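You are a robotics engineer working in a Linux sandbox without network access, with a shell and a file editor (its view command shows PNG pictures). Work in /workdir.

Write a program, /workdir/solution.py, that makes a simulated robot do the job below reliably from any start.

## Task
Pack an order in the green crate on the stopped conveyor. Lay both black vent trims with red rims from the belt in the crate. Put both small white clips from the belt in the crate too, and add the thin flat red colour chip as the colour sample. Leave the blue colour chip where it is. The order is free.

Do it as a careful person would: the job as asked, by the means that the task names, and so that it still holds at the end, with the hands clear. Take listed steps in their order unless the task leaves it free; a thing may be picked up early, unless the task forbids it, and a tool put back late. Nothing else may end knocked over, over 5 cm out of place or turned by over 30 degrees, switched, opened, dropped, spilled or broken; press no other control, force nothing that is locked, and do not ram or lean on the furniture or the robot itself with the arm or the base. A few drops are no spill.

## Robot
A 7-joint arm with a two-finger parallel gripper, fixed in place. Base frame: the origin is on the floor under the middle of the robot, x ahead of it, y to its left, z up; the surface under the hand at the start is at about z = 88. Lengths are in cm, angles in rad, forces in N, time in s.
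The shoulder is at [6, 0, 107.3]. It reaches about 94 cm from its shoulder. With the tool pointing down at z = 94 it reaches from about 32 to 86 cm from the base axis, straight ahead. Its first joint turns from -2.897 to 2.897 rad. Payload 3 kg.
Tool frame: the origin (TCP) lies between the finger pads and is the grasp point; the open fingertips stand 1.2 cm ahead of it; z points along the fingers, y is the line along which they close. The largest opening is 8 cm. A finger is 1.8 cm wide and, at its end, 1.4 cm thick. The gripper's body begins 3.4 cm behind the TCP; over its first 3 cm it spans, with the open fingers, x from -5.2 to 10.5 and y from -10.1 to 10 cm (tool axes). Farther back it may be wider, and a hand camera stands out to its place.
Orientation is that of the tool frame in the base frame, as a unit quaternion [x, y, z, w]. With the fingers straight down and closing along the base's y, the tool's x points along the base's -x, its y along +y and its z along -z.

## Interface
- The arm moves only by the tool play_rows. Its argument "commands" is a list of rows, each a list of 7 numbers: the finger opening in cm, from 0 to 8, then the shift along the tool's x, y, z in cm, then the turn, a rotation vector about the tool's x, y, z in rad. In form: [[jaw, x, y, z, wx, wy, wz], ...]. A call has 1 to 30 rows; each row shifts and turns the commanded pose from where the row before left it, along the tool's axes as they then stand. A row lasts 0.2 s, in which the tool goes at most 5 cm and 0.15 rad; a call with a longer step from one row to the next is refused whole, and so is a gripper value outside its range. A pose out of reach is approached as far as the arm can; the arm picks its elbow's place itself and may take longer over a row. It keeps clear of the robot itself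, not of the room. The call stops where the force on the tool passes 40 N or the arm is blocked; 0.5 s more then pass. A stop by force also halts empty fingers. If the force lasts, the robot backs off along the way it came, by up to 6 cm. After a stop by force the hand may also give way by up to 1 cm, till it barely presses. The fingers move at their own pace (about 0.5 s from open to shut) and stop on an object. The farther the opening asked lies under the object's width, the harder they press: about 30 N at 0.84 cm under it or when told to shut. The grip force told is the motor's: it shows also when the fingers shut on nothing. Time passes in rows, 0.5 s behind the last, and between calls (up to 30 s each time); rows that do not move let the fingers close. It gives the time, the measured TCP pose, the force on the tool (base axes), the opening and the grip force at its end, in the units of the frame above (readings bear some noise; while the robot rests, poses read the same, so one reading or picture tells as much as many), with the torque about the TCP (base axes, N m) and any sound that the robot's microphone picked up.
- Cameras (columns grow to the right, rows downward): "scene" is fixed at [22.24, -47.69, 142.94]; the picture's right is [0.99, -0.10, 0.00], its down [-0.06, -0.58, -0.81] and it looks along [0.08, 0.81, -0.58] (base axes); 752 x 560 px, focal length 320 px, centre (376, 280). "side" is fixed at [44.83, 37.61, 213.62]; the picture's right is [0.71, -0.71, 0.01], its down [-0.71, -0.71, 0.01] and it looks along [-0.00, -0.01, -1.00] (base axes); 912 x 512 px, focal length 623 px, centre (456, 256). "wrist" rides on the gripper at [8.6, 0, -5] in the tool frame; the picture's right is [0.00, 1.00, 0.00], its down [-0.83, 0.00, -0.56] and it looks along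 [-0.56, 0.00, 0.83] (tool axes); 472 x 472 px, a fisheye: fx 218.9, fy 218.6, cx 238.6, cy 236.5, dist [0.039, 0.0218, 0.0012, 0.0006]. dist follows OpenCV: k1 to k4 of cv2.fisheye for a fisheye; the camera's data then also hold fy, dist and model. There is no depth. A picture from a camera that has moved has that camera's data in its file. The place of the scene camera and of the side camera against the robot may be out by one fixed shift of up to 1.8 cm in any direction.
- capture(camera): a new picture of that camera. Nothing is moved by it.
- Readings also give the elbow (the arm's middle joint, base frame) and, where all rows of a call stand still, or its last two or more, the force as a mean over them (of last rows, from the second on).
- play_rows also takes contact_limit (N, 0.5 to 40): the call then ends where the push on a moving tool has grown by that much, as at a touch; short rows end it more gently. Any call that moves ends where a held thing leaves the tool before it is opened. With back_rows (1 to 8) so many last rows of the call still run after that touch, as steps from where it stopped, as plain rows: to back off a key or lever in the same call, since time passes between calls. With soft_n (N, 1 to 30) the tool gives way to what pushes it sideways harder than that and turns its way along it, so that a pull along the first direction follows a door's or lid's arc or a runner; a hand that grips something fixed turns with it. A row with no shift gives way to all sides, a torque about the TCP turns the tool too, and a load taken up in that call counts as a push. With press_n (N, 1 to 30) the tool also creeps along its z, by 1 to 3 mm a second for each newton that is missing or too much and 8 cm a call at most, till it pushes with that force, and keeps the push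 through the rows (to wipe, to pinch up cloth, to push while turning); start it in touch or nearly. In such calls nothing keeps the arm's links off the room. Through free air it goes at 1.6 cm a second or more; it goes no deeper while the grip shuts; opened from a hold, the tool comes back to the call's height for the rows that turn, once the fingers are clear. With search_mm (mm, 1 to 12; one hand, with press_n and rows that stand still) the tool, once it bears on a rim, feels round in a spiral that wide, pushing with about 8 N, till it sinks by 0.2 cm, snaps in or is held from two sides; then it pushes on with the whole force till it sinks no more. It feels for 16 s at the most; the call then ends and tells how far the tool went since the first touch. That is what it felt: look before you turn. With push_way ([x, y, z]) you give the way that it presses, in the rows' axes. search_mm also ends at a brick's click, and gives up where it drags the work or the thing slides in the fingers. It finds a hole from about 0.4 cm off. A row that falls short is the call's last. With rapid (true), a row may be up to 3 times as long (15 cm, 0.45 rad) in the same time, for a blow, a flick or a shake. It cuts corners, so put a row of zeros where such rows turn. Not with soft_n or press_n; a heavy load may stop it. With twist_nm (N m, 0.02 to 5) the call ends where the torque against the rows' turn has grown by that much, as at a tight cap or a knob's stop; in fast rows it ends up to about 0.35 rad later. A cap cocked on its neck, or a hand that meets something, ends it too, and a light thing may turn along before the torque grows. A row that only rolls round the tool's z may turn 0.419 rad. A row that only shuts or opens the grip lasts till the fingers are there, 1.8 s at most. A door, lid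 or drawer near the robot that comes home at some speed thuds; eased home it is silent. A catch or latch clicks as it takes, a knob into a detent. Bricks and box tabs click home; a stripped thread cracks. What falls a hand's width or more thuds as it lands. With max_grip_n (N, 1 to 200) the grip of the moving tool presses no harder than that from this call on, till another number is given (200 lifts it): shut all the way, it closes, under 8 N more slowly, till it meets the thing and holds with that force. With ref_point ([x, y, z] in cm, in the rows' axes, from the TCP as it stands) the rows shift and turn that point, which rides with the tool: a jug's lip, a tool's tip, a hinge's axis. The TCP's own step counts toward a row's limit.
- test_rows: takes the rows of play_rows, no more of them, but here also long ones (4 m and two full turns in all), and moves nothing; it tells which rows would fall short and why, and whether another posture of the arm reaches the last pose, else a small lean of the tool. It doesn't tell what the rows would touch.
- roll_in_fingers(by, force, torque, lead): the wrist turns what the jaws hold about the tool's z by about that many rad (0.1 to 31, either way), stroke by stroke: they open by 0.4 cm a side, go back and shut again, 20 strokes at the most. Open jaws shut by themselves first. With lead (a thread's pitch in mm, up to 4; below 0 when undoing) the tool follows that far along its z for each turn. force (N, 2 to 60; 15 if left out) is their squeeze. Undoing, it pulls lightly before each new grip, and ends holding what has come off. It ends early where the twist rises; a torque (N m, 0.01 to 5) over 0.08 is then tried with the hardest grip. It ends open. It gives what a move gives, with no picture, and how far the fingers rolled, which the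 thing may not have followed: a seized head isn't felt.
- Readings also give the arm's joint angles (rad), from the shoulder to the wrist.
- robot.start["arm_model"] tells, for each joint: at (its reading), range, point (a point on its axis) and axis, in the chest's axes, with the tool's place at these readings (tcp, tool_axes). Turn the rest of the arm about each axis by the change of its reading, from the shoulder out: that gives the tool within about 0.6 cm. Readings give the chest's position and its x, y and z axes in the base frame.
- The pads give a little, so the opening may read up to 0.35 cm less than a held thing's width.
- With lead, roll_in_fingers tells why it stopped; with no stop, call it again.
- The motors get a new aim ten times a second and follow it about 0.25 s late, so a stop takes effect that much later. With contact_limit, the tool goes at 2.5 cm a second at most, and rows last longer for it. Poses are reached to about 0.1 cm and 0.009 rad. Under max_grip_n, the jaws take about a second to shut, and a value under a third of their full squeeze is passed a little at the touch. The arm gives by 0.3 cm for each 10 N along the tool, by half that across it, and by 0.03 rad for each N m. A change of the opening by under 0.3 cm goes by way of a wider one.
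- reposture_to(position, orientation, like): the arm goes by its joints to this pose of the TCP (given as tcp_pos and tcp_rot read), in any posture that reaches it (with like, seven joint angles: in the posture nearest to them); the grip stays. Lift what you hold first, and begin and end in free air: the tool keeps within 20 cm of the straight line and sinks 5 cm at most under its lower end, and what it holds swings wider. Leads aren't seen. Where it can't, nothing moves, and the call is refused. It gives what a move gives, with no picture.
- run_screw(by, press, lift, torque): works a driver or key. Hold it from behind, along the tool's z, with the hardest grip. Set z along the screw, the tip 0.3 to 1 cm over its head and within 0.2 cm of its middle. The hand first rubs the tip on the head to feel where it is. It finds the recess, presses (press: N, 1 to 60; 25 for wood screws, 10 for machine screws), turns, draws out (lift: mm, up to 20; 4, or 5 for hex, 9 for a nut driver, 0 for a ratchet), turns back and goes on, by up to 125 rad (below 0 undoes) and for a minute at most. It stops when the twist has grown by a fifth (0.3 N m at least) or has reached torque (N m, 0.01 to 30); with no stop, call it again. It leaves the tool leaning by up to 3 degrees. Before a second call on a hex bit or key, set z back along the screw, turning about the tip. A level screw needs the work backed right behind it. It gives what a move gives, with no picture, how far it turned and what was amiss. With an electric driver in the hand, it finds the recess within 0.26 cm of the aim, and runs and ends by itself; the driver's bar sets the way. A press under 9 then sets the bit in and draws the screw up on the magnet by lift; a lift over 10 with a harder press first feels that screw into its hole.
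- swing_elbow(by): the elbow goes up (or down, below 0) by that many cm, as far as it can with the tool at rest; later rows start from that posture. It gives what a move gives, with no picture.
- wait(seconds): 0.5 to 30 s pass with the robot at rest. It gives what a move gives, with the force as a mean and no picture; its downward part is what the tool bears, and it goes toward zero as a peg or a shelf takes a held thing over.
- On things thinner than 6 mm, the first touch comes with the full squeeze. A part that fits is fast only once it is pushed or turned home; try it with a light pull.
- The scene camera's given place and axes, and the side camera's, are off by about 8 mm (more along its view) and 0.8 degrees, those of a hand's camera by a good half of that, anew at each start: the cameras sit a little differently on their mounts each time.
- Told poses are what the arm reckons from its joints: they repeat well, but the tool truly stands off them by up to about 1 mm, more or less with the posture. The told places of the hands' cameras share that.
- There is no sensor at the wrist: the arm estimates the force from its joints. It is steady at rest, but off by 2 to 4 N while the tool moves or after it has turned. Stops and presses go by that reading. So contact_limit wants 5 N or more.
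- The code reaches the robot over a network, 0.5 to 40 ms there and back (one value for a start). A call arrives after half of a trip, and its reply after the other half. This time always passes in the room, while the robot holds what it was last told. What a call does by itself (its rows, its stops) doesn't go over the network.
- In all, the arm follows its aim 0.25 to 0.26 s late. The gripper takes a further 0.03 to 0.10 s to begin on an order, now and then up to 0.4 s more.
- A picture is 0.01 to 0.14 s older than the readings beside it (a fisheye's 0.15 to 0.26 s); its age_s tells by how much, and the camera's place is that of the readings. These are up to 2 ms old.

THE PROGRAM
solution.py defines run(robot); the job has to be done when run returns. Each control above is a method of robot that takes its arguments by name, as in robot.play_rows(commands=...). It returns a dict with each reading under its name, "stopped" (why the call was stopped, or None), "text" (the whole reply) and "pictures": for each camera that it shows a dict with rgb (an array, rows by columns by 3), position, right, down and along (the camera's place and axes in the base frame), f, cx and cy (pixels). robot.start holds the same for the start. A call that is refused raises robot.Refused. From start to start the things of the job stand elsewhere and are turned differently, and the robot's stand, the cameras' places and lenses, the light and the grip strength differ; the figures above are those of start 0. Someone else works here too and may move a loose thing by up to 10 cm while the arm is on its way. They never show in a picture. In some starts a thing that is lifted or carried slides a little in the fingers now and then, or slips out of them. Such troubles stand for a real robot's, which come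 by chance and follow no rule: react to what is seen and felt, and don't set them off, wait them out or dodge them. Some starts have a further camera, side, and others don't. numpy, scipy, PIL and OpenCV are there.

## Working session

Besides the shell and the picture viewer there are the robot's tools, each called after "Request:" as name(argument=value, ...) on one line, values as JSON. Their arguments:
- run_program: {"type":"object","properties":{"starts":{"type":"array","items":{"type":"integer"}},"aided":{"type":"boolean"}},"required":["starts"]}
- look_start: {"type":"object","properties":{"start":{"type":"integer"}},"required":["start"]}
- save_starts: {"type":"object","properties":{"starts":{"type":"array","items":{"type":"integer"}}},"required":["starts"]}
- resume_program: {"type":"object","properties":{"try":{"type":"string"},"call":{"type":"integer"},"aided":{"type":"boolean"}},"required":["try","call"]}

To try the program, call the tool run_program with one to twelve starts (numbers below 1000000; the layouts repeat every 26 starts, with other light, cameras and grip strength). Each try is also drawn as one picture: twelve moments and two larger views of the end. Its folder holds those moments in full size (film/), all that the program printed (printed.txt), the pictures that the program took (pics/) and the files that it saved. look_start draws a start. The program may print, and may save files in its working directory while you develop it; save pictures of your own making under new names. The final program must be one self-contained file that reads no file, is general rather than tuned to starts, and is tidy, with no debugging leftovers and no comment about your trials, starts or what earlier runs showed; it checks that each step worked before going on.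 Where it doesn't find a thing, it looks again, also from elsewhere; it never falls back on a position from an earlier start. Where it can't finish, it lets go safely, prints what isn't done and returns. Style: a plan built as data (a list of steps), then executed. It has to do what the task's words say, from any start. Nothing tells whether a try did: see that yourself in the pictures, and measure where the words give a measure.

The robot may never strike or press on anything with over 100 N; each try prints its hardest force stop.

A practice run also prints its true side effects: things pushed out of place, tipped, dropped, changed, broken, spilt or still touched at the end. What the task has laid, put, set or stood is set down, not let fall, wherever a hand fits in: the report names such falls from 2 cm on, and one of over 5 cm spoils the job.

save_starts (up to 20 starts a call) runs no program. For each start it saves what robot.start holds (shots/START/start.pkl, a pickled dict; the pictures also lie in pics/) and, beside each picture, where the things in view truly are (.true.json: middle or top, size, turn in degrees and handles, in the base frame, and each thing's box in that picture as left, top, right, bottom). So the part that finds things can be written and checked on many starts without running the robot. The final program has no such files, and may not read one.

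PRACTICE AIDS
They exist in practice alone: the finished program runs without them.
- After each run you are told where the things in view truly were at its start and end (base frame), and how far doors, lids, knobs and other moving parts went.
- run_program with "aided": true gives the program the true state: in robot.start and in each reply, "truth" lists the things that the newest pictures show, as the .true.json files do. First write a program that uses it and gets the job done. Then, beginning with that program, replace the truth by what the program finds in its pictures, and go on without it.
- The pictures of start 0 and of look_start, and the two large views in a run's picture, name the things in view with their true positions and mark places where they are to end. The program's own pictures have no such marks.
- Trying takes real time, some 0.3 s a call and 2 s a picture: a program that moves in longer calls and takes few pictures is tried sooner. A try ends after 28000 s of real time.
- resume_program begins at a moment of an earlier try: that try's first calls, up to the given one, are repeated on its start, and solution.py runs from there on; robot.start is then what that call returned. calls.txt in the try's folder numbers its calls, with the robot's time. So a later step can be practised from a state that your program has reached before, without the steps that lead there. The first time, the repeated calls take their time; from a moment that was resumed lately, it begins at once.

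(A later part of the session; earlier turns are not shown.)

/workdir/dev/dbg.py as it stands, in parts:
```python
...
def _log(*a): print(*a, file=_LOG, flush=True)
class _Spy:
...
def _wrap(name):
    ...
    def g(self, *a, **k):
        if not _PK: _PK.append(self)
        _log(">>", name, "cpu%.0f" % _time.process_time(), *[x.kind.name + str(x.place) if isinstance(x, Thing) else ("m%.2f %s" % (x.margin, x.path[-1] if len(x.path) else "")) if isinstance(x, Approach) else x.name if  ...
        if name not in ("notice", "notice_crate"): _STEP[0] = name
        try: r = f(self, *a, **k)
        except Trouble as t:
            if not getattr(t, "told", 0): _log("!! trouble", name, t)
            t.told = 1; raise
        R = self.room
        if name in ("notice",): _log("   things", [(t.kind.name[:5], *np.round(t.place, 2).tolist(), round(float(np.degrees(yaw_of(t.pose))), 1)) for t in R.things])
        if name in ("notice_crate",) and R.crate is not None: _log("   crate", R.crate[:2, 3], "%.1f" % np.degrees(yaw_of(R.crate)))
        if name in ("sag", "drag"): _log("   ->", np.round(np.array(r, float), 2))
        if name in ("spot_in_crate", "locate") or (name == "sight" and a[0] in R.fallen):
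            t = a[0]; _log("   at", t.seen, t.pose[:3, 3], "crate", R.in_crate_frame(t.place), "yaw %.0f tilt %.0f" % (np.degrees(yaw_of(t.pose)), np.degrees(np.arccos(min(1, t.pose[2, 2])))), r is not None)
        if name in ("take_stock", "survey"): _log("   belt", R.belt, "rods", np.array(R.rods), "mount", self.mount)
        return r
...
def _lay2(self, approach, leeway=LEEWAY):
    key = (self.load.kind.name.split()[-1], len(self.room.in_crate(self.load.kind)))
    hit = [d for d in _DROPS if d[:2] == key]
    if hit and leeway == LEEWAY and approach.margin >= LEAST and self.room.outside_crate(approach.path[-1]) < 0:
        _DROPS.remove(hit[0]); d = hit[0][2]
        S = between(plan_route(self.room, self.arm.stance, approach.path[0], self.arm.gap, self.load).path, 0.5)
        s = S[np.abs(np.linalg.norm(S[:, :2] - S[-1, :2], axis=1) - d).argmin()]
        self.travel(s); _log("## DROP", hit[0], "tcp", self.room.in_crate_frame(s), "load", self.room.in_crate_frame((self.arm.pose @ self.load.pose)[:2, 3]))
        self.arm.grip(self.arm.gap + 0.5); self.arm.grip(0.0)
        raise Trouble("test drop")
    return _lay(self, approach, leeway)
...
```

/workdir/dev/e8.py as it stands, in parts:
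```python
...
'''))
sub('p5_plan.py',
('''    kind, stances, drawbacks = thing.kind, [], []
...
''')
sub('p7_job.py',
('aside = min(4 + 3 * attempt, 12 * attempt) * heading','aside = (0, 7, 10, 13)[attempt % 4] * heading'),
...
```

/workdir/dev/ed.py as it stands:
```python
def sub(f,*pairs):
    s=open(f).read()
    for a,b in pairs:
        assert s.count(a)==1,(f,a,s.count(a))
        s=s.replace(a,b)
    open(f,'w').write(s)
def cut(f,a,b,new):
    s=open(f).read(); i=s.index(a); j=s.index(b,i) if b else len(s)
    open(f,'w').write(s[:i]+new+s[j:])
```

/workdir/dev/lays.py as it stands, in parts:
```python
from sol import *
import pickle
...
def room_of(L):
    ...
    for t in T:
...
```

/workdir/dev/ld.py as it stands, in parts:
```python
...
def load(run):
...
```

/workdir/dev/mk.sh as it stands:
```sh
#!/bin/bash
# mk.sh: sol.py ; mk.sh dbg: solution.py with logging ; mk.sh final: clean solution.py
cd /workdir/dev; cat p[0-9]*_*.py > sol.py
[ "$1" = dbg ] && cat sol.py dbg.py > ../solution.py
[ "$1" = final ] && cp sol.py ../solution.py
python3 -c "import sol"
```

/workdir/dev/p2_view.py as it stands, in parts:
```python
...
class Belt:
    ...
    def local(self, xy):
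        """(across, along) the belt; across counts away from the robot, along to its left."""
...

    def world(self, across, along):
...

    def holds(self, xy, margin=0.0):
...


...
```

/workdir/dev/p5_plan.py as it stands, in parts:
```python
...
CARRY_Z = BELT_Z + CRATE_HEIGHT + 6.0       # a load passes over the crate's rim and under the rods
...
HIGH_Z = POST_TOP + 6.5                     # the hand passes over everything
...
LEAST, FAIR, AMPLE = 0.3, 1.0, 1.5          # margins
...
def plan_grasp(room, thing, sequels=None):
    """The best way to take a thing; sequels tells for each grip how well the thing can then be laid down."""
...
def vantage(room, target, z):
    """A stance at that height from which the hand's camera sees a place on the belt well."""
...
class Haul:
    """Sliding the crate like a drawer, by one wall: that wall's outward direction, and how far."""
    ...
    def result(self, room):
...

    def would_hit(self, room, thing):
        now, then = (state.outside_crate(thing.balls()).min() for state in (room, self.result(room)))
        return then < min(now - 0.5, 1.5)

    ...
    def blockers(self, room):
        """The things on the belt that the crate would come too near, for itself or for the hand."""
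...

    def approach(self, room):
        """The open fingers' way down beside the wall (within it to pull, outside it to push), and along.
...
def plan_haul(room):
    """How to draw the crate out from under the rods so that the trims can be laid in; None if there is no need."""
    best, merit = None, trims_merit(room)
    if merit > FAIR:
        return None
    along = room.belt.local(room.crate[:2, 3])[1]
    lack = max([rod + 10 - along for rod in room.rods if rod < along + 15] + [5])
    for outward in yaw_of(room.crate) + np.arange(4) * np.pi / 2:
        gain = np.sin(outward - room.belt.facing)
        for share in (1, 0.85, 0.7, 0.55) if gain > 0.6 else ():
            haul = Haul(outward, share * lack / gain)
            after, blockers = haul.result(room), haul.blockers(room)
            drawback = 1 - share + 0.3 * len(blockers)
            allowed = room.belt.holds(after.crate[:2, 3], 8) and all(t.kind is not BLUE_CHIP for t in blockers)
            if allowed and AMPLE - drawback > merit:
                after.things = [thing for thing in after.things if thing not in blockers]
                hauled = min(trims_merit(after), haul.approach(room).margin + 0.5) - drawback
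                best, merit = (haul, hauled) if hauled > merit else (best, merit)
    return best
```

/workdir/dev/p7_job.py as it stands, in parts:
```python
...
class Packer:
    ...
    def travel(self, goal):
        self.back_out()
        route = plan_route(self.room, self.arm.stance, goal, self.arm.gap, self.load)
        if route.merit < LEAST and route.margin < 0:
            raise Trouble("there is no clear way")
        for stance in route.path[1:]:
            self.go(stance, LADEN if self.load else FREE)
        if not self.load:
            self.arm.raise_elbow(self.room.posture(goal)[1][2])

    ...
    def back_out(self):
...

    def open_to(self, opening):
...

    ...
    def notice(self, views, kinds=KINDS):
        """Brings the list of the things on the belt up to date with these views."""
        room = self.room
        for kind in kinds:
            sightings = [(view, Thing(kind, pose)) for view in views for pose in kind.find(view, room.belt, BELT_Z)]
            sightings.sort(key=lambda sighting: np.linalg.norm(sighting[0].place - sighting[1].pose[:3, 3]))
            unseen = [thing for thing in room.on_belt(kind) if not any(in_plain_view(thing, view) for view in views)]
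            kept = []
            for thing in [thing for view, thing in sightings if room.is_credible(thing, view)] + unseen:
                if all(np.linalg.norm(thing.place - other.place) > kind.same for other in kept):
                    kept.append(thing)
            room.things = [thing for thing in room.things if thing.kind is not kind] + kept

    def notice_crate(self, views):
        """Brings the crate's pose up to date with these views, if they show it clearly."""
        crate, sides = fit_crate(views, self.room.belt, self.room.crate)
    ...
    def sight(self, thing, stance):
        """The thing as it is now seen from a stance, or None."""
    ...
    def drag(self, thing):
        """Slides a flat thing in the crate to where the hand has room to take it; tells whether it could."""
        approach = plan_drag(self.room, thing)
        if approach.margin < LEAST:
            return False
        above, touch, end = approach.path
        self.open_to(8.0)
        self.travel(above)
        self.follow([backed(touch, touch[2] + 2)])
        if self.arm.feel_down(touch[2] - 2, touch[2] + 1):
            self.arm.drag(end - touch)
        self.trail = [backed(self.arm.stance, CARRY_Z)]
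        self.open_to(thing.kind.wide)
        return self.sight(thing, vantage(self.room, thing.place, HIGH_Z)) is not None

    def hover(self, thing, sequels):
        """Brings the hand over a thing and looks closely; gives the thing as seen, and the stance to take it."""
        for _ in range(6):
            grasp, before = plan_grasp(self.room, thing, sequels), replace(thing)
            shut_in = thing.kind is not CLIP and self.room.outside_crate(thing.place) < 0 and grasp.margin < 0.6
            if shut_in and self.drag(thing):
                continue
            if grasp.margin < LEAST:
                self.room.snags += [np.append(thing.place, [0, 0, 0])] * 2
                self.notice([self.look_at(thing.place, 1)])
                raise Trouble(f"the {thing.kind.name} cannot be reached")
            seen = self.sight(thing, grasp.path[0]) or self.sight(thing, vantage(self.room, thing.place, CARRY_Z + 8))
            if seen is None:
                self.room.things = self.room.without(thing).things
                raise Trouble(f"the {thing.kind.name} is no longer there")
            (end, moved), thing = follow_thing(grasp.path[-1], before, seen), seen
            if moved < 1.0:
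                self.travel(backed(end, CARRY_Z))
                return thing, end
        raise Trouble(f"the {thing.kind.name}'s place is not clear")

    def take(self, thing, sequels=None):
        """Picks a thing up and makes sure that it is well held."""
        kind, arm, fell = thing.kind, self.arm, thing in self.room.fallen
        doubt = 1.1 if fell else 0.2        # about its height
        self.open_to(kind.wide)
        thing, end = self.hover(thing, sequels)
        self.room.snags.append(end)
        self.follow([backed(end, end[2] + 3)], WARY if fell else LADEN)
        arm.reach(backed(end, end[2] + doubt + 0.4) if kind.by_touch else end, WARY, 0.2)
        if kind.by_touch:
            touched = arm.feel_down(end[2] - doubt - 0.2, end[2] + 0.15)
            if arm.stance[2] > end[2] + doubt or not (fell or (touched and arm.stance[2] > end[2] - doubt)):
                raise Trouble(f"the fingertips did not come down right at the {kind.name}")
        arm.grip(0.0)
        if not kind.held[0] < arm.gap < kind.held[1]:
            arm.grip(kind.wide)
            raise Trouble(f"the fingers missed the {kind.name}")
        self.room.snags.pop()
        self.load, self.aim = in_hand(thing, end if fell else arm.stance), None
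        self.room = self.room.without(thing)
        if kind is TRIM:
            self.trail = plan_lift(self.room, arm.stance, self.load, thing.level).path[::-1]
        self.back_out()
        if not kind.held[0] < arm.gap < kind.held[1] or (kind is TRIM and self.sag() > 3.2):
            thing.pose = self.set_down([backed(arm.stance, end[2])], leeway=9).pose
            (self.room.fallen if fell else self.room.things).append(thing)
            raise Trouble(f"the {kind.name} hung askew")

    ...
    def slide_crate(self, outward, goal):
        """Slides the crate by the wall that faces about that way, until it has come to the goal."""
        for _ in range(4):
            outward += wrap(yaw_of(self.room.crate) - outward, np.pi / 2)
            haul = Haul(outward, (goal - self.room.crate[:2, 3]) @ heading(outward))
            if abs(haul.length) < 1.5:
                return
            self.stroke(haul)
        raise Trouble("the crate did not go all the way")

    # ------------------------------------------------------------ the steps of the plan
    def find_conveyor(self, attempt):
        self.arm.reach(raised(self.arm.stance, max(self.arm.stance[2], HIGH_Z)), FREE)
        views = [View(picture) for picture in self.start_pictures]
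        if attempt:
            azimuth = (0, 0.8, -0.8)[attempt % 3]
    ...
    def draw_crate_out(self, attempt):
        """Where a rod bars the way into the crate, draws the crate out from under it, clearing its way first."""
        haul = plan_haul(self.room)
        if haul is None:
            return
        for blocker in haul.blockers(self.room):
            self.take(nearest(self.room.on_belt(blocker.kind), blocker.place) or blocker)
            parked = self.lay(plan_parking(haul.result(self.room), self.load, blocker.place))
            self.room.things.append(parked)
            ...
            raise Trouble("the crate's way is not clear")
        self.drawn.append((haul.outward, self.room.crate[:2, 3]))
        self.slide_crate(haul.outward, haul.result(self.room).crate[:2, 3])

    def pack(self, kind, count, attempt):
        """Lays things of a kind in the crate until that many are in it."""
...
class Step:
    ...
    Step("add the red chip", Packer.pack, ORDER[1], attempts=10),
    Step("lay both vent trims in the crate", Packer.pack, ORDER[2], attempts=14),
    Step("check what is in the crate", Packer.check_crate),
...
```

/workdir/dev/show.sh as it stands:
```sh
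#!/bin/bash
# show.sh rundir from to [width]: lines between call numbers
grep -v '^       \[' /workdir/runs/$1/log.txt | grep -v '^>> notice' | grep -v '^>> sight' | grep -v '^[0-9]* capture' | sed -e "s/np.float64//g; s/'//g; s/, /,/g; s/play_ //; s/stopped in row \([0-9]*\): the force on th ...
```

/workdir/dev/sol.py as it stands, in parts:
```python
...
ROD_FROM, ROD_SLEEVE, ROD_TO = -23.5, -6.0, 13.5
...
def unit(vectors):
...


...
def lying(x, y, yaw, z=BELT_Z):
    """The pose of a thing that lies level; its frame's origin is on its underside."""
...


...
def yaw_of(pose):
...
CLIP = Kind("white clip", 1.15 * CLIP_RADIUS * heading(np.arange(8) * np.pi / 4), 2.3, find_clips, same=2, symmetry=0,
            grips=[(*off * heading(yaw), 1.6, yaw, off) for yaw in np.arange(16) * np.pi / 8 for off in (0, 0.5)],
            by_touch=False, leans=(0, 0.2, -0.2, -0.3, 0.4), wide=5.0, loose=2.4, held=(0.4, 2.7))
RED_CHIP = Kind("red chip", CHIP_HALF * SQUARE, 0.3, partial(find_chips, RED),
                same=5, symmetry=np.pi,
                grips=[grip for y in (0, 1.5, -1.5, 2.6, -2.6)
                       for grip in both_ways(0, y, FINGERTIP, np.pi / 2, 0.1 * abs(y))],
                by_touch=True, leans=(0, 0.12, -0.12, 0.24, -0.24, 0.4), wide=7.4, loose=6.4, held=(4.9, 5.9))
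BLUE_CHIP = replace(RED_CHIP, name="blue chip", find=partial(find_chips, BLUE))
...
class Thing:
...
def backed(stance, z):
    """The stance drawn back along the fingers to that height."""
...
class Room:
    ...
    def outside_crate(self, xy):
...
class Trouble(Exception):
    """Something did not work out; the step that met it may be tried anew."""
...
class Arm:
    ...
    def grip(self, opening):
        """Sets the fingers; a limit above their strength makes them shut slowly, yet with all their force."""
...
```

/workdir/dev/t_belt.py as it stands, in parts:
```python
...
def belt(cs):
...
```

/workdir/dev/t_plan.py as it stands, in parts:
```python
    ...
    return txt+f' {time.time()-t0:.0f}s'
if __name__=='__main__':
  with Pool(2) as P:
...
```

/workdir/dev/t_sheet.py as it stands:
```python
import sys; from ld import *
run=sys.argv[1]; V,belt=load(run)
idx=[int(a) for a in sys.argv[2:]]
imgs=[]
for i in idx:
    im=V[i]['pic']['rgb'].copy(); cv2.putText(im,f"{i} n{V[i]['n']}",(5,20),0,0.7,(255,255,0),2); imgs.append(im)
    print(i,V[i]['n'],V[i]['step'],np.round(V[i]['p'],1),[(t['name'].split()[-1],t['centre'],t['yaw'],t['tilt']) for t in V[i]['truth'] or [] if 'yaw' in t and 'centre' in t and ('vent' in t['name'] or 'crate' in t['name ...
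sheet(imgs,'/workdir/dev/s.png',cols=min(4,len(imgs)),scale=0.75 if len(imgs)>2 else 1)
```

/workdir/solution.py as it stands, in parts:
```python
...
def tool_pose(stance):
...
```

```bash
cd /workdir/dev; python3 t_sheet.py 031_start1001 16 17 18 19 20 36 37 38 >/dev/null; ./show.sh 031_start1001 83 90 130;  ./show.sh 031_start1001 154 172 130
```

```text
83 1  t215 [46.38,39.13,106.04] F [-2.9,-2.8,1.1] gap 7.45 0.1   
84 24 9 t220 [46.35,39.21,94.21] F [-1.2,0.5,1.6] gap 7.45 0.0   
85 4 9 t222 [46.35,39.12,92.75] F [0.5,0.2,-0.9] gap 7.45 0.0   
86 21 5.5 t225 [46.35,39.14,91.28] F [-0.6,-0.6,-0.2] gap 7.45 0.1 TOUCH13
87 2  t226 [46.28,39.11,91.22] F [-0.8,0.4,-0.6] gap 0.0 30.7   
88 2  t228 [46.28,39.11,91.22] F [-1.0,0.5,-0.6] gap 7.34 0.0   
!! trouble take the fingers missed the red chip
89 8  t230 [46.4,39.08,106.13] F [-0.6,-0.1,-0.4] gap 7.34 0.0   
>> pack red chip 1 2
>> locate red chip[47.68 38.51]
90 13  t233 [43.82,44.88,124.97] F [1.2,1.8,-2.4] gap 7.34 0.0   
   crate [68.1  18.91] -19.5
   at True [46.72 36.11 88.  ] crate [-25.9    9.06] yaw 57 tilt 0 False
>> take red chip[46.72 36.11] None
154 1  t362 [43.62,40.39,106.03] F [-3.2,-2.4,1.1] gap 7.38 0.0   
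155 8  t364 [45.97,38.07,92.36] F [-4.0,-2.0,1.6] gap 7.38 0.1   
156 5 9 t367 [46.28,37.72,90.01] F [0.7,-1.0,-1.1] gap 7.38 0.3   
157 8 5.5 t369 [46.41,37.6,89.45] F [0.0,0.3,0.9] gap 7.38 0.1 TOUCH7
158 2  t370 [46.38,37.62,89.56] F [0.8,0.0,2.7] gap 0.0 30.9   
159 2  t371 [46.43,37.61,89.45] F [-0.5,-1.3,2.0] gap 7.45 0.1   
!! trouble take the fingers missed the red chip
160 9  t374 [43.62,40.32,106.04] F [-0.4,0.7,-0.5] gap 7.45 0.0   
>> make_up 1
>> pack red chip 1 0
>> take red chip[47.59 36.52] None
161 2  t375 [43.64,40.31,106.01] F [-0.5,0.4,-0.5] gap 7.45 0.0   
162 1  t376 [43.58,40.48,106.03] F [0.1,0.2,-0.2] gap 7.45 0.1   
   things [(red c,46.93,35.9,48.3),(blue ,15.02,86.23,136.0)]
164 5  t378 [45.01,37.59,105.98] F [-0.3,0.9,-0.8] gap 7.45 0.1   
   things [(red c,46.94,35.95,48.5),(blue ,15.02,86.23,136.0)]
166 1  t380 [45.01,37.61,105.96] F [-0.2,0.7,-1.1] gap 7.45 0.0   
167 8  t382 [44.97,37.74,92.22] F [0.1,0.3,0.6] gap 7.45 0.0   
168 5 9 t383 [44.95,37.65,89.79] F [-0.8,-0.2,0.6] gap 7.45 0.0   
169 8 5.5 t386 [44.92,37.67,89.27] F [0.8,0.7,-0.3] gap 7.45 0.1 TOUCH8
170 2  t387 [44.93,37.67,89.27] F [1.4,0.7,-2.0] gap 5.37 40.2   
171 16  t390 [45.05,37.52,105.97] F [1.1,-0.5,-2.8] gap 5.37 40.1   
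>> lay m1.06 [70.9  20.38 93.5   2.8   0.  ] 2.8
172 14  t396 [70.88,20.29,105.83] F [0.8,2.0,-2.7] gap 5.37 39.5   
>> set_down 2.8
```

View /workdir/dev/s.png

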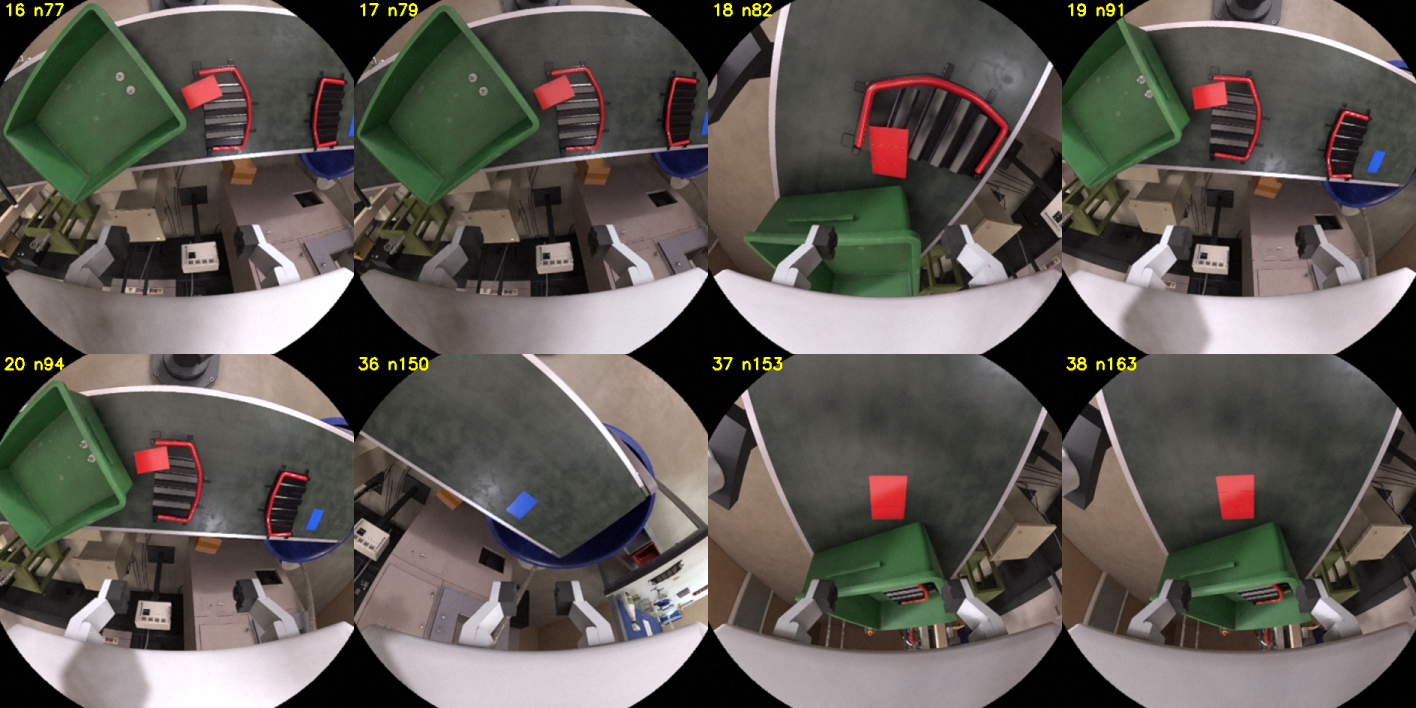

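```bash
cd /workdir/dev; python3 - <<'E'
from ed import *
sub('p7_job.py',
("""            room.things = [thing for thing in room.things if thing.kind is not kind] + kept
""","""            room.things = [thing for thing in room.things if thing.kind is not kind] + kept
            room.fallen = [thing for thing in room.fallen
                           if not (thing.kind is kind and thing.seen and any(map(thing.coincides, kept)))]
"""),
("""        self.trail = [backed(self.arm.stance, CARRY_Z)]
        self.open_to(thing.kind.wide)
        return self.sight(thing, vantage(self.room, thing.place, HIGH_Z)) is not None
""","""        self.trail = [backed(self.arm.stance, CARRY_Z)]
        return self.sight(thing, vantage(self.room, thing.place, HIGH_Z)) is not None

    def make_room(self, thing, margin):
        \"\"\"Parts a thing from the crate's wall if that hinders the hand; tells whether it did.\"\"\"
        if self.room.outside_crate(thing.place) < 0:
            return margin < 2 * LEAST and thing.kind is not CLIP and self.drag(thing)
        shove = plan_shove(self.room, thing) if margin < LEAST else None
        if shove:
            self.haul(shove)
        return bool(shove)
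"""),
("""            shut_in = thing.kind is not CLIP and self.room.outside_crate(thing.place) < 0 and grasp.margin < 0.6
            if shut_in and self.drag(thing):
                continue
""","""            if self.make_room(thing, grasp.margin):
                continue
"""),
("""            seen = self.sight(thing, grasp.path[0]) or""","""            self.open_to(thing.kind.wide)
            seen = self.sight(thing, grasp.path[0]) or"""),
("""        self.open_to(kind.wide)
        thing, end = self.hover(thing, sequels)
""","""        thing, end = self.hover(thing, sequels)
"""),
("""        self.back_out()
        self.arm.grip(opening)
""","""        self.back_out()
        if abs(self.arm.gap - opening) > 0.2:
            self.arm.grip(opening)
"""),
("""        raise Trouble("the crate did not go all the way")
""","""        raise Trouble("the crate did not go all the way")

    def haul(self, haul):
        \"\"\"Moves the crate, and notes how to bring it back.\"\"\"
        self.drawn.append((haul.outward, self.room.crate[:2, 3]))
        self.slide_crate(haul.outward, haul.result(self.room).crate[:2, 3])
"""),
("""        self.drawn.append((haul.outward, self.room.crate[:2, 3]))
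        self.slide_crate(haul.outward, haul.result(self.room).crate[:2, 3])

    def pack(""","""        self.haul(haul)

    def pack("""),
("""    Step("lay both vent trims in the crate",""","""    Step("keep the crate clear of the rods", Packer.draw_crate_out, attempts=4),
    Step("lay both vent trims in the crate","""))
open('p5_plan.py','a').write('''

def plan_shove(room, thing):
    """How to push the crate away from a thing on the belt that is too near it for the hand; None if that won't do."""
    for length, outward in product((4.5, 7), yaw_of(room.crate) + np.arange(4) * np.pi / 2):
        shove = Haul(outward, -length)
        after = shove.result(room)
        if (shove.has_room(room) and not any(shove.would_hit(room, other) for other in room.things) and
                min(shove.approach(room).margin, Haul(outward, length).approach(after).margin) > LEAST and
                plan_grasp(after, thing).margin > 2 * LEAST):
            return shove
    return None
''')
sub('p5_plan.py',
("""    def would_hit(self, room, thing):
""","""    def has_room(self, room):
        \"\"\"Whether the crate would stand well on the belt, and come no nearer to a post than is safe.\"\"\"
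        posts, after = room.belt.world(ROD_FROM, np.array(room.rods)), self.result(room)
        clear = after.outside_crate(posts) > np.minimum(room.outside_crate(posts) - 0.3, 2)
        return room.belt.holds(after.crate[:2, 3], 8) and clear.all()

    def would_hit(self, room, thing):
"""),
("allowed = room.belt.holds(after.crate[:2, 3], 8) and all(t.kind is not BLUE_CHIP for t in blockers)",
 "allowed = haul.has_room(room) and all(thing.kind is not BLUE_CHIP for thing in blockers)"))
E
./mk.sh; sed -n '/^class Belt/,/^def /p' p2_view.py; cat > t_shove.py <<'E'
from lays import *
import sys,time
from multiprocessing import Pool
def one(L):
    room=room_of(L); h=plan_haul(room); txt=f'L{L} haul {h.length if h else 0:.0f} '
    if h:
        room.things=[t for t in room.things if t not in h.blockers(room)]; room=h.result(room)
    room.things=[t for t in room.things if room.outside_crate(t.place)>22]
    src=room.belt.world(0,room.belt.local(room.crate[:2,3])[1]+50); way=unit(src-room.crate[:2,3])
    for kind,ds in ((CLIP,(0,1.5,3,4.5)),(RED_CHIP,(2,4,6))):
        for d in ds:
            s=np.arange(10,40,.1); p=room.crate[:2,3]+s[:,None]*way; p=p[np.argmax(room.outside_crate(p)>d)]
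            th=Thing(kind,lying(*p,L*0.7)); r=replace(room,things=room.things+[th]); g=plan_grasp(r,th)
            sh=plan_shove(r,th) if g.margin<LEAST else None
            txt+=f' {kind.name[:1]}{d}:'+('ok' if g.margin>=LEAST else f'S{-sh.length}' if sh else 'NO')
    return txt
if __name__=='__main__':
  with Pool(2) as P:
    for t in P.imap(one,[int(a) for a in sys.argv[1:]] or range(26)): print(t,flush=True)
E
time python3 t_shove.py
```

```text
class Belt:
    """The belt's middle line: it lies this far from the base, in the direction of facing."""
    facing: float
    distance: float

    def local(self, xy):
        """(across, along) the belt; across counts away from the robot, along to its left."""
        return np.asarray(xy)[..., :2] @ turn2(self.facing) - [self.distance, 0]

    def world(self, across, along):
        return np.stack(np.broadcast_arrays(across + self.distance, along), -1) @ turn2(self.facing).T

    def holds(self, xy, margin=0.0):
        across, along = np.moveaxis(self.local(xy), -1, 0)
        return (np.abs(across) < BELT_HALF - margin) & (np.abs(along) < 115)


def find_belt(views, facings, step):
L0 haul 0  w0:S4.5 w1.5:S4.5 w3:S4.5 w4.5:ok r2:S7 r4:S4.5 r6:S4.5
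L1 haul 0  w0:S4.5 w1.5:S4.5 w3:S4.5 w4.5:ok r2:ok r4:ok r6:ok
L2 haul 0  w0:S4.5 w1.5:S4.5 w3:S4.5 w4.5:ok r2:NO r4:S7 r6:S4.5
L3 haul 0  w0:S4.5 w1.5:S4.5 w3:S4.5 w4.5:ok r2:S7 r4:S4.5 r6:S4.5
L4 haul 10  w0:S4.5 w1.5:S4.5 w3:S4.5 w4.5:ok r2:ok r4:ok r6:ok
L5 haul 0  w0:S4.5 w1.5:S4.5 w3:S4.5 w4.5:ok r2:S4.5 r4:ok r6:ok
L6 haul 14  w0:NO w1.5:NO w3:S4.5 w4.5:ok r2:S7 r4:ok r6:ok
L7 haul 0  w0:S4.5 w1.5:S4.5 w3:S4.5 w4.5:ok r2:S4.5 r4:S4.5 r6:ok
L8 haul 18  w0:S4.5 w1.5:S4.5 w3:S4.5 w4.5:ok r2:NO r4:S7 r6:S7
L9 haul 0  w0:S4.5 w1.5:S4.5 w3:S4.5 w4.5:ok r2:NO r4:S7 r6:ok
L10 haul 12  w0:S4.5 w1.5:S4.5 w3:S4.5 w4.5:ok r2:S4.5 r4:ok r6:ok
L11 haul 0  w0:S4.5 w1.5:S4.5 w3:S4.5 w4.5:ok r2:S4.5 r4:S4.5 r6:ok
L12 haul 13  w0:S4.5 w1.5:S4.5 w3:S4.5 w4.5:ok r2:NO r4:S7 r6:S4.5
L13 haul 0  w0:S4.5 w1.5:S4.5 w3:S4.5 w4.5:ok r2:NO r4:S7 r6:S7
L14 haul 0  w0:S4.5 w1.5:S4.5 w3:S4.5 w4.5:ok r2:S7 r4:S4.5 r6:ok
L15 haul 16  w0:S4.5 w1.5:S4.5 w3:S4.5 w4.5:ok r2:NO r4:S7 r6:S7
L16 haul 0  w0:S4.5 w1.5:S4.5 w3:S4.5 w4.5:ok r2:NO r4:S7 r6:S4.5
L17 haul 13  w0:S4.5 w1.5:S4.5 w3:S4.5 w4.5:ok r2:S4.5 r4:S4.5 r6:ok
L18 haul 9  w0:S7 w1.5:S4.5 w3:S4.5 w4.5:ok r2:S4.5 r4:S4.5 r6:ok
L19 haul 0  w0:NO w1.5:S7 w3:S4.5 w4.5:ok r2:S4.5 r4:ok r6:ok
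L20 haul 16  w0:S4.5 w1.5:S4.5 w3:S4.5 w4.5:ok r2:NO r4:S7 r6:S7
L21 haul 0  w0:S7 w1.5:S4.5 w3:S4.5 w4.5:ok r2:NO r4:S7 r6:S7
L22 haul 12  w0:S4.5 w1.5:S4.5 w3:S4.5 w4.5:ok r2:S7 r4:ok r6:ok
L23 haul 0  w0:S4.5 w1.5:S4.5 w3:S4.5 w4.5:ok r2:S4.5 r4:S4.5 r6:ok
L24 haul 0  w0:S7 w1.5:S4.5 w3:S4.5 w4.5:S4.5 r2:NO r4:S7 r6:S7
L25 haul 0  w0:S4.5 w1.5:S4.5 w3:S4.5 w4.5:ok r2:S7 r4:S7 r6:S4.5
real	1m4.960s
user	2m4.730s
sys	0m3.325s
```

```bash
cd /workdir/dev; python3 - <<'E'
from ed import *
sub('p7_job.py',("""        if abs(self.arm.gap - opening) > 0.2:
            self.arm.grip(opening)
""","""        self.arm.grip(opening)
"""))
sub('p5_plan.py',("product((4.5, 7), yaw_of","product((4.5, 7, 10), yaw_of"))
sub('dbg.py',("""        self.travel(s); _log("## DROP\"""","""        if d < 0: s = S[np.abs(self.room.outside_crate((tool_pose(S) @ self.load.pose)[:, :2, 3]) + d).argmin()]
        self.travel(s); _log("## DROP\""""),
("""if name in ("sag", "drag"):""","""if name in ("sag", "drag", "make_room") and r is not False:"""))
E
./mk.sh dbg; cat >> ../solution.py <<'E'
_SCEN = lambda r: [("clip",0,-float(r.uniform(1.5,4))),("clip",1,int(r.integers(0,45))),("chip",0,[-float(r.uniform(1,5)),int(r.integers(0,25))][int(r.integers(2))])]
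E
```

```text
(no output)
```

Request:
run_program(starts=[208,209,210,211,213,214,215,217], aided=true)

```text
start 208: the program ran to its end; ended at 433 s after 182 calls; force stops 0; side effects: none; picture: runs/032_start208/film.png
truly, at the start (base frame, cm): white trim clip middle [18.2, 50.6, 89.1], turned 109.0 degrees; green crate middle [67.0, 22.8, 94.0], turned -41.0 degrees; white trim clip middle [-0.1, 69.2, 89.1], turned -31.0 degrees; red colour chip middle [39.1, 73.9, 88.1], turned -30.0 degrees; red-rimmed vent trim middle [19.3, 79.9, 89.0], turned -25.0 degrees; good crate top [67.0, 22.8, 88.4], turned -41.0 degrees; red-rimmed vent trim middle [45.8, 54.0, 89.0], turned -55.0 degrees
truly, at the end (base frame, cm): white trim clip middle [59.9, 31.2, 89.5], turned -74.0 degrees; green crate middle [67.1, 22.4, 94.0], turned -42.0 degrees; white trim clip middle [56.7, 28.3, 89.5], turned 149.0 degrees; red colour chip middle [71.4, 25.0, 88.5], turned 138.0 degrees; red-rimmed vent trim middle [70.2, 20.2, 91.5], turned -133.0 degrees; good crate top [67.1, 22.4, 88.4], turned -42.0 degrees; red-rimmed vent trim middle [70.4, 20.2, 89.6], turned -133.0 degrees
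truly, parts that move: conveyor speed dial turns from 0 (shut) to 270 (open) degrees: 135 at the start, 135 to 135 on the way, 135 at the end; conveyor ramp dial turns from 0 (shut) to 270 (open) degrees: 100 at the start, 100 to 100 on the way, 100 at the end; conveyor power switch turns from -12 (shut) to 12 (open) degrees: -12 at the start, -12 to -12 on the way, -12 at the end
[('clip', 0, -3.0831287528958264), ('clip', 1, 24), ('chip', 0, -1.8750664929403364)]
put both clips in the crate: test drop
put both clips in the crate: test drop
add the red chip: test drop
The order is packed.
real 632 cpu 56

start 209: the program ran to its end; ended at 686 s after 327 calls; force stops 0; side effects: none; picture: runs/032_start209/film.png
truly, at the start (base frame, cm): white trim clip middle [55.3, 28.3, 89.1], turned 5.0 degrees; green crate middle [62.2, -36.3, 94.0], turned -137.0 degrees; white trim clip middle [48.0, 54.6, 89.1], turned -90.0 degrees; red colour chip middle [63.3, 24.8, 88.1], turned 70.0 degrees; red-rimmed vent trim middle [56.6, 40.6, 89.0], turned 83.0 degrees; good crate top [62.2, -36.3, 88.4], turned -137.0 degrees; red-rimmed vent trim middle [59.0, 9.4, 89.0], turned -90.0 degrees
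truly, at the end (base frame, cm): white trim clip middle [72.8, -30.2, 89.5], turned -126.0 degrees; green crate middle [62.4, -36.5, 94.0], turned -139.0 degrees; white trim clip middle [61.2, -29.0, 89.1], turned -118.0 degrees; red colour chip middle [56.2, -32.5, 88.6], turned 41.0 degrees; red-rimmed vent trim middle [61.1, -41.0, 91.5], turned -50.0 degrees; good crate top [62.4, -36.5, 88.4], turned -139.0 degrees; red-rimmed vent trim middle [61.4, -41.2, 89.6], turned 131.0 degrees
truly, parts that move: conveyor speed dial turns from 0 (shut) to 270 (open) degrees: 135 at the start, 135 to 135 on the way, 135 at the end; conveyor ramp dial turns from 0 (shut) to 270 (open) degrees: 100 at the start, 100 to 100 on the way, 100 at the end
[('clip', 0, -2.109879289565102), ('clip', 1, 34), ('chip', 0, -3.758343930917362)]
put both clips in the crate: test drop
put both clips in the crate: test drop
add the red chip: test drop
make up what is missing: no white clip is seen on the belt
make up what is missing: no white clip is seen on the belt
make up what is missing: no white clip is seen on the belt
make up what is missing: no white clip is seen on the belt
make up what is missing: no white clip is seen on the belt
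make up what is missing: no white clip is seen on the belt
Could not make up what is missing.
Not done: 1 of 2 white clip(s) not seen laid in the crate
real 990 cpu 115

start 210: the program ran to its end; ended at 1102 s after 510 calls; force stops 0; side effects: none; picture: runs/032_start210/film.png
truly, at the start (base frame, cm): white trim clip middle [38.7, -7.5, 89.1], turned -114.0 degrees; green crate middle [50.5, -50.3, 94.0], turned 97.0 degrees; white trim clip middle [43.1, 20.0, 89.1], turned -129.0 degrees; red colour chip middle [48.8, 2.0, 88.1], turned 74.0 degrees; red-rimmed vent trim middle [62.3, 19.9, 89.0], turned -79.0 degrees; good crate top [50.5, -50.3, 88.4], turned 97.0 degrees; red-rimmed vent trim middle [57.9, -13.7, 89.0], turned 98.0 degrees
truly, at the end (base frame, cm): white trim clip middle [51.4, -38.0, 89.5], turned 171.0 degrees; green crate middle [50.2, -50.5, 94.0], turned 94.0 degrees; white trim clip middle [49.6, -58.0, 90.4], turned 119.0 degrees; red colour chip middle [52.0, -52.4, 92.5], turned 175.0 degrees; red-rimmed vent trim middle [53.6, -54.6, 91.7], turned -175.0 degrees; good crate top [50.2, -50.5, 88.4], turned 94.0 degrees; red-rimmed vent trim middle [53.8, -53.9, 89.4], turned -176.0 degrees
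truly, parts that move: conveyor ramp dial turns from 0 (shut) to 270 (open) degrees: 100 at the start, 100 to 100 on the way, 100 at the end; conveyor speed dial turns from 0 (shut) to 270 (open) degrees: 135 at the start, 135 to 135 on the way, 135 at the end
[('clip', 0, -2.25012699525611), ('clip', 1, 37), ('chip', 0, -1.7757796717656977)]
put both clips in the crate: test drop
put both clips in the crate: the white clip is no longer there
put both clips in the crate: there is no room for the white clip
put both clips in the crate: test drop
put both clips in the crate: the fallen white clip is not seen
put both clips in the crate: the white clip is no longer there
put both clips in the crate: the fallen white clip is not seen
put both clips in the crate: the fallen white clip is not seen
put both clips in the crate: the fingers missed the white clip
add the red chip: test drop
add the red chip: there is no room for the red chip
add the red chip: there is no room for the red chip
add the red chip: there is no room for the red chip
add the red chip: there is no room for the red chip
add the red chip: there is no room for the red chip
add the red chip: there is no room for the red chip
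add the red chip: there is no room for the red chip
add the red chip: there is no room for the red chip
add the red chip: there is no room for the red chip
Could not add the red chip.
make up what is missing: no white clip is seen on the belt
make up what is missing: no white clip is seen on the belt
make up what is missing: no white clip is seen on the belt
make up what is missing: no white clip is seen on the belt
make up what is missing: no white clip is seen on the belt
make up what is missing: no white clip is seen on the belt
Could not make up what is missing.
Not done: 1 of 2 white clip(s) not seen laid in the crate
real 1467 cpu 164

start 211: the program ran to its end; ended at 451 s after 192 calls; force stops 0; side effects: clip was dropped, not set down; white trim clip was let fall 33 cm into its place; picture: runs/032_start211/film.png
truly, at the start (base frame, cm): white trim clip middle [60.2, 25.3, 89.1], turned -148.0 degrees; green crate middle [68.2, -14.3, 94.0], turned 180.0 degrees; white trim clip middle [53.0, 57.6, 89.1], turned -90.0 degrees; red colour chip middle [80.6, 43.8, 88.1], turned -36.0 degrees; red-rimmed vent trim middle [59.4, 42.9, 89.0], turned 104.0 degrees; good crate top [68.2, -14.3, 88.4], turned 180.0 degrees; red-rimmed vent trim middle [64.0, 12.4, 89.0], turned -90.0 degrees
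truly, at the end (base frame, cm): white trim clip middle [70.2, -18.3, 89.0], turned 146.0 degrees; green crate middle [68.2, -14.3, 94.0], turned 180.0 degrees; white trim clip middle [62.8, -6.8, 89.5], turned 2.0 degrees; red colour chip middle [73.4, -21.7, 89.0], turned -179.0 degrees; red-rimmed vent trim middle [71.9, -16.1, 92.9], turned 89.0 degrees; good crate top [68.2, -14.3, 88.4], turned 180.0 degrees; red-rimmed vent trim middle [72.4, -18.3, 91.1], turned -90.0 degrees
truly, parts that move: conveyor ramp dial turns from 0 (shut) to 270 (open) degrees: 100 at the start, 100 to 100 on the way, 100 at the end; conveyor speed dial turns from 0 (shut) to 270 (open) degrees: 135 at the start, 135 to 135 on the way, 135 at the end; conveyor power switch turns from -12 (shut) to 12 (open) degrees: -12 at the start, -12 to -12 on the way, -12 at the end; conveyor direction switch turns from -20 (shut) to 20 (open) degrees: -20 at the start, -20 to -20 on the way, -20 at the end; conveyor run switch turns from -20 (shut) to 20 (open) degrees: 20 at the start, 20 to 20 on the way, 20 at the end
[('clip', 0, -3.9973129555799884), ('clip', 1, 17), ('chip', 0, 3)]
put both clips in the crate: test drop
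put both clips in the crate: the fallen white clip is not seen
put both clips in the crate: test drop
add the red chip: test drop
add the red chip: the fingers missed the red chip
The order is packed.
real 695 cpu 58

start 213: the program ran to its end; ended at 585 s after 275 calls; force stops 1, the hardest at 40 N; side effects: none; picture: runs/032_start213/film.png
truly, at the start (base frame, cm): white trim clip middle [49.8, 34.0, 89.1], turned 92.0 degrees; green crate middle [52.2, -17.5, 94.0], turned -85.0 degrees; white trim clip middle [43.0, 63.2, 89.1], turned -90.0 degrees; red colour chip middle [42.9, 33.4, 88.1], turned 91.0 degrees; red-rimmed vent trim middle [55.8, 48.8, 89.0], turned -93.0 degrees; good crate top [52.2, -17.5, 88.4], turned -85.0 degrees; red-rimmed vent trim middle [46.4, 18.5, 89.0], turned 94.0 degrees
truly, at the end (base frame, cm): white trim clip middle [55.2, -29.7, 89.5], turned 163.0 degrees; green crate middle [52.3, -17.6, 94.0], turned -85.0 degrees; white trim clip middle [51.0, -29.5, 89.5], turned -167.0 degrees; red colour chip middle [60.0, -21.5, 88.6], turned 95.0 degrees; red-rimmed vent trim middle [55.3, -13.9, 91.6], turned -2.0 degrees; good crate top [52.3, -17.6, 88.4], turned -85.0 degrees; red-rimmed vent trim middle [54.9, -13.7, 89.6], turned 5.0 degrees
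truly, parts that move: conveyor speed dial turns from 0 (shut) to 270 (open) degrees: 135 at the start, 135 to 135 on the way, 135 at the end; conveyor ramp dial turns from 0 (shut) to 270 (open) degrees: 100 at the start, 100 to 100 on the way, 100 at the end; conveyor power switch turns from -12 (shut) to 12 (open) degrees: -12 at the start, -12 to -12 on the way, -12 at the end; conveyor direction switch turns from -20 (shut) to 20 (open) degrees: -20 at the start, -20 to -20 on the way, -20 at the end; conveyor run switch turns from -20 (shut) to 20 (open) degrees: 20 at the start, 20 to 20 on the way, 20 at the end
[('clip', 0, -2.351266753133684), ('clip', 1, 3), ('chip', 0, 4)]
put both clips in the crate: the arm was stopped (stopped in row 11: the held thing left the tool)
put both clips in the crate: test drop
put both clips in the crate: the arm was stopped (stopped in row 2: the force on the tool passed its limit at 40 N (the readings are from after the stop))
put both clips in the crate: the arm was stopped (stopped in row 10: the held thing left the tool)
put both clips in the crate: the arm was stopped (stopped in row 14: the held thing left the tool)
put both clips in the crate: the arm was stopped (stopped in row 14: the held thing left the tool)
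put both clips in the crate: test drop
add the red chip: test drop
lay both vent trims in the crate: the vent trim has slipped
The order is packed.
real 866 cpu 71

start 214: the program ran to its end; ended at 699 s after 293 calls; force stops 0; side effects: none; picture: runs/032_start214/film.png
truly, at the start (base frame, cm): white trim clip middle [41.2, 2.7, 89.1], turned 78.0 degrees; green crate middle [43.4, -58.2, 94.0], turned -124.0 degrees; white trim clip middle [41.3, 35.1, 89.1], turned 28.0 degrees; red colour chip middle [34.8, 7.1, 88.1], turned 21.0 degrees; red-rimmed vent trim middle [40.9, 22.8, 89.0], turned -93.0 degrees; good crate top [43.4, -58.2, 88.4], turned -124.0 degrees; red-rimmed vent trim middle [34.0, -13.8, 89.0], turned -109.0 degrees
truly, at the end (base frame, cm): white trim clip middle [51.1, -49.6, 89.5], turned -31.0 degrees; green crate middle [43.4, -58.2, 94.0], turned -124.0 degrees; white trim clip middle [47.5, -47.6, 89.5], turned 27.0 degrees; red colour chip middle [42.4, -51.3, 88.6], turned -124.0 degrees; red-rimmed vent trim middle [38.9, -59.9, 91.6], turned -31.0 degrees; good crate top [43.4, -58.2, 88.4], turned -124.0 degrees; red-rimmed vent trim middle [39.0, -59.8, 89.6], turned -35.0 degrees
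truly, parts that move: conveyor ramp dial turns from 0 (shut) to 270 (open) degrees: 100 at the start, 100 to 100 on the way, 100 at the end; conveyor speed dial turns from 0 (shut) to 270 (open) degrees: 135 at the start, 135 to 135 on the way, 135 at the end; conveyor power switch turns from -12 (shut) to 12 (open) degrees: -12 at the start, -12 to -12 on the way, -12 at the end
[('clip', 0, -2.3731965573681366), ('clip', 1, 43), ('chip', 0, 18)]
draw the crate clear of the rods: the arm was stopped (stopped in row 5: the force on the tool changed by as much as was asked)
put both clips in the crate: test drop
put both clips in the crate: test drop
put both clips in the crate: there is no room for the white clip
put both clips in the crate: the arm was stopped (stopped in row 20: the held thing left the tool)
put both clips in the crate: the arm was stopped (stopped in row 9: the held thing left the tool)
put both clips in the crate: the arm was stopped (stopped in row 10: the held thing left the tool)
add the red chip: test drop
lay both vent trims in the crate: the arm was stopped (stopped in row 10: the held thing left the tool)
The order is packed.
real 987 cpu 115

start 215: the program ran to its end; ended at 514 s after 221 calls; force stops 0; side effects: none; picture: runs/032_start215/film.png
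truly, at the start (base frame, cm): white trim clip middle [31.0, 41.0, 89.1], turned 138.0 degrees; green crate middle [77.5, 7.2, 94.0], turned 69.0 degrees; white trim clip middle [24.7, 73.7, 89.1], turned -30.0 degrees; red colour chip middle [38.3, 48.6, 88.1], turned 129.0 degrees; red-rimmed vent trim middle [27.8, 58.3, 89.0], turned -48.0 degrees; good crate top [77.5, 7.2, 88.4], turned 69.0 degrees; red-rimmed vent trim middle [48.2, 35.2, 89.0], turned -45.0 degrees
truly, at the end (base frame, cm): white trim clip middle [79.9, 20.2, 89.5], turned 156.0 degrees; green crate middle [77.9, 7.8, 94.0], turned 71.0 degrees; white trim clip middle [69.5, 7.2, 89.5], turned -87.0 degrees; red colour chip middle [72.7, 14.7, 88.6], turned 71.0 degrees; red-rimmed vent trim middle [79.5, 3.4, 91.5], turned 161.0 degrees; good crate top [77.9, 7.8, 88.4], turned 71.0 degrees; red-rimmed vent trim middle [79.7, 3.3, 89.5], turned 161.0 degrees
truly, parts that move: conveyor speed dial turns from 0 (shut) to 270 (open) degrees: 135 at the start, 135 to 135 on the way, 135 at the end; conveyor ramp dial turns from 0 (shut) to 270 (open) degrees: 100 at the start, 100 to 100 on the way, 100 at the end
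[('clip', 0, -2.3000415506085776), ('clip', 1, 37), ('chip', 0, -1.7883030266773914)]
put both clips in the crate: the fingers missed the white clip
put both clips in the crate: test drop
put both clips in the crate: test drop
add the red chip: test drop
The order is packed.
real 768 cpu 66

start 217: the program ran to its end; ended at 38 s after 30 calls; force stops 0; side effects: none; picture: runs/032_start217/film.png
truly, at the start (base frame, cm): white trim clip middle [31.9, 40.0, 89.1], turned 161.0 degrees; green crate middle [77.1, 1.8, 94.0], turned 87.0 degrees; white trim clip middle [7.2, 62.9, 89.1], turned 103.0 degrees; red colour chip middle [44.8, 54.5, 88.1], turned -132.0 degrees; red-rimmed vent trim middle [22.5, 53.1, 89.0], turned 137.0 degrees; good crate top [77.1, 1.8, 88.4], turned 87.0 degrees; red-rimmed vent trim middle [49.5, 34.3, 89.0], turned 133.0 degrees
truly, at the end (base frame, cm): white trim clip middle [31.9, 40.0, 89.1], turned 161.0 degrees; green crate middle [77.1, 1.8, 94.0], turned 87.0 degrees; white trim clip middle [7.2, 62.9, 89.1], turned 103.0 degrees; red colour chip middle [44.8, 54.5, 88.1], turned -132.0 degrees; red-rimmed vent trim middle [22.5, 53.1, 89.0], turned 137.0 degrees; good crate top [77.1, 1.8, 88.4], turned 87.0 degrees; red-rimmed vent trim middle [49.5, 34.3, 89.0], turned 133.0 degrees
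[('clip', 0, -2.1854615259647785), ('clip', 1, 16), ('chip', 0, -3.0796887633997208)]
look over the belt: the crate is not clearly seen
look over the belt: the crate is not clearly seen
look over the belt: the crate is not clearly seen
Could not look over the belt.
Not done: 2 of 2 white clip(s) not seen laid in the crate; 1 of 1 red chip(s) not seen laid in the crate; 2 of 2 vent trim(s) not seen laid in the crate
real 62 cpu 9
```

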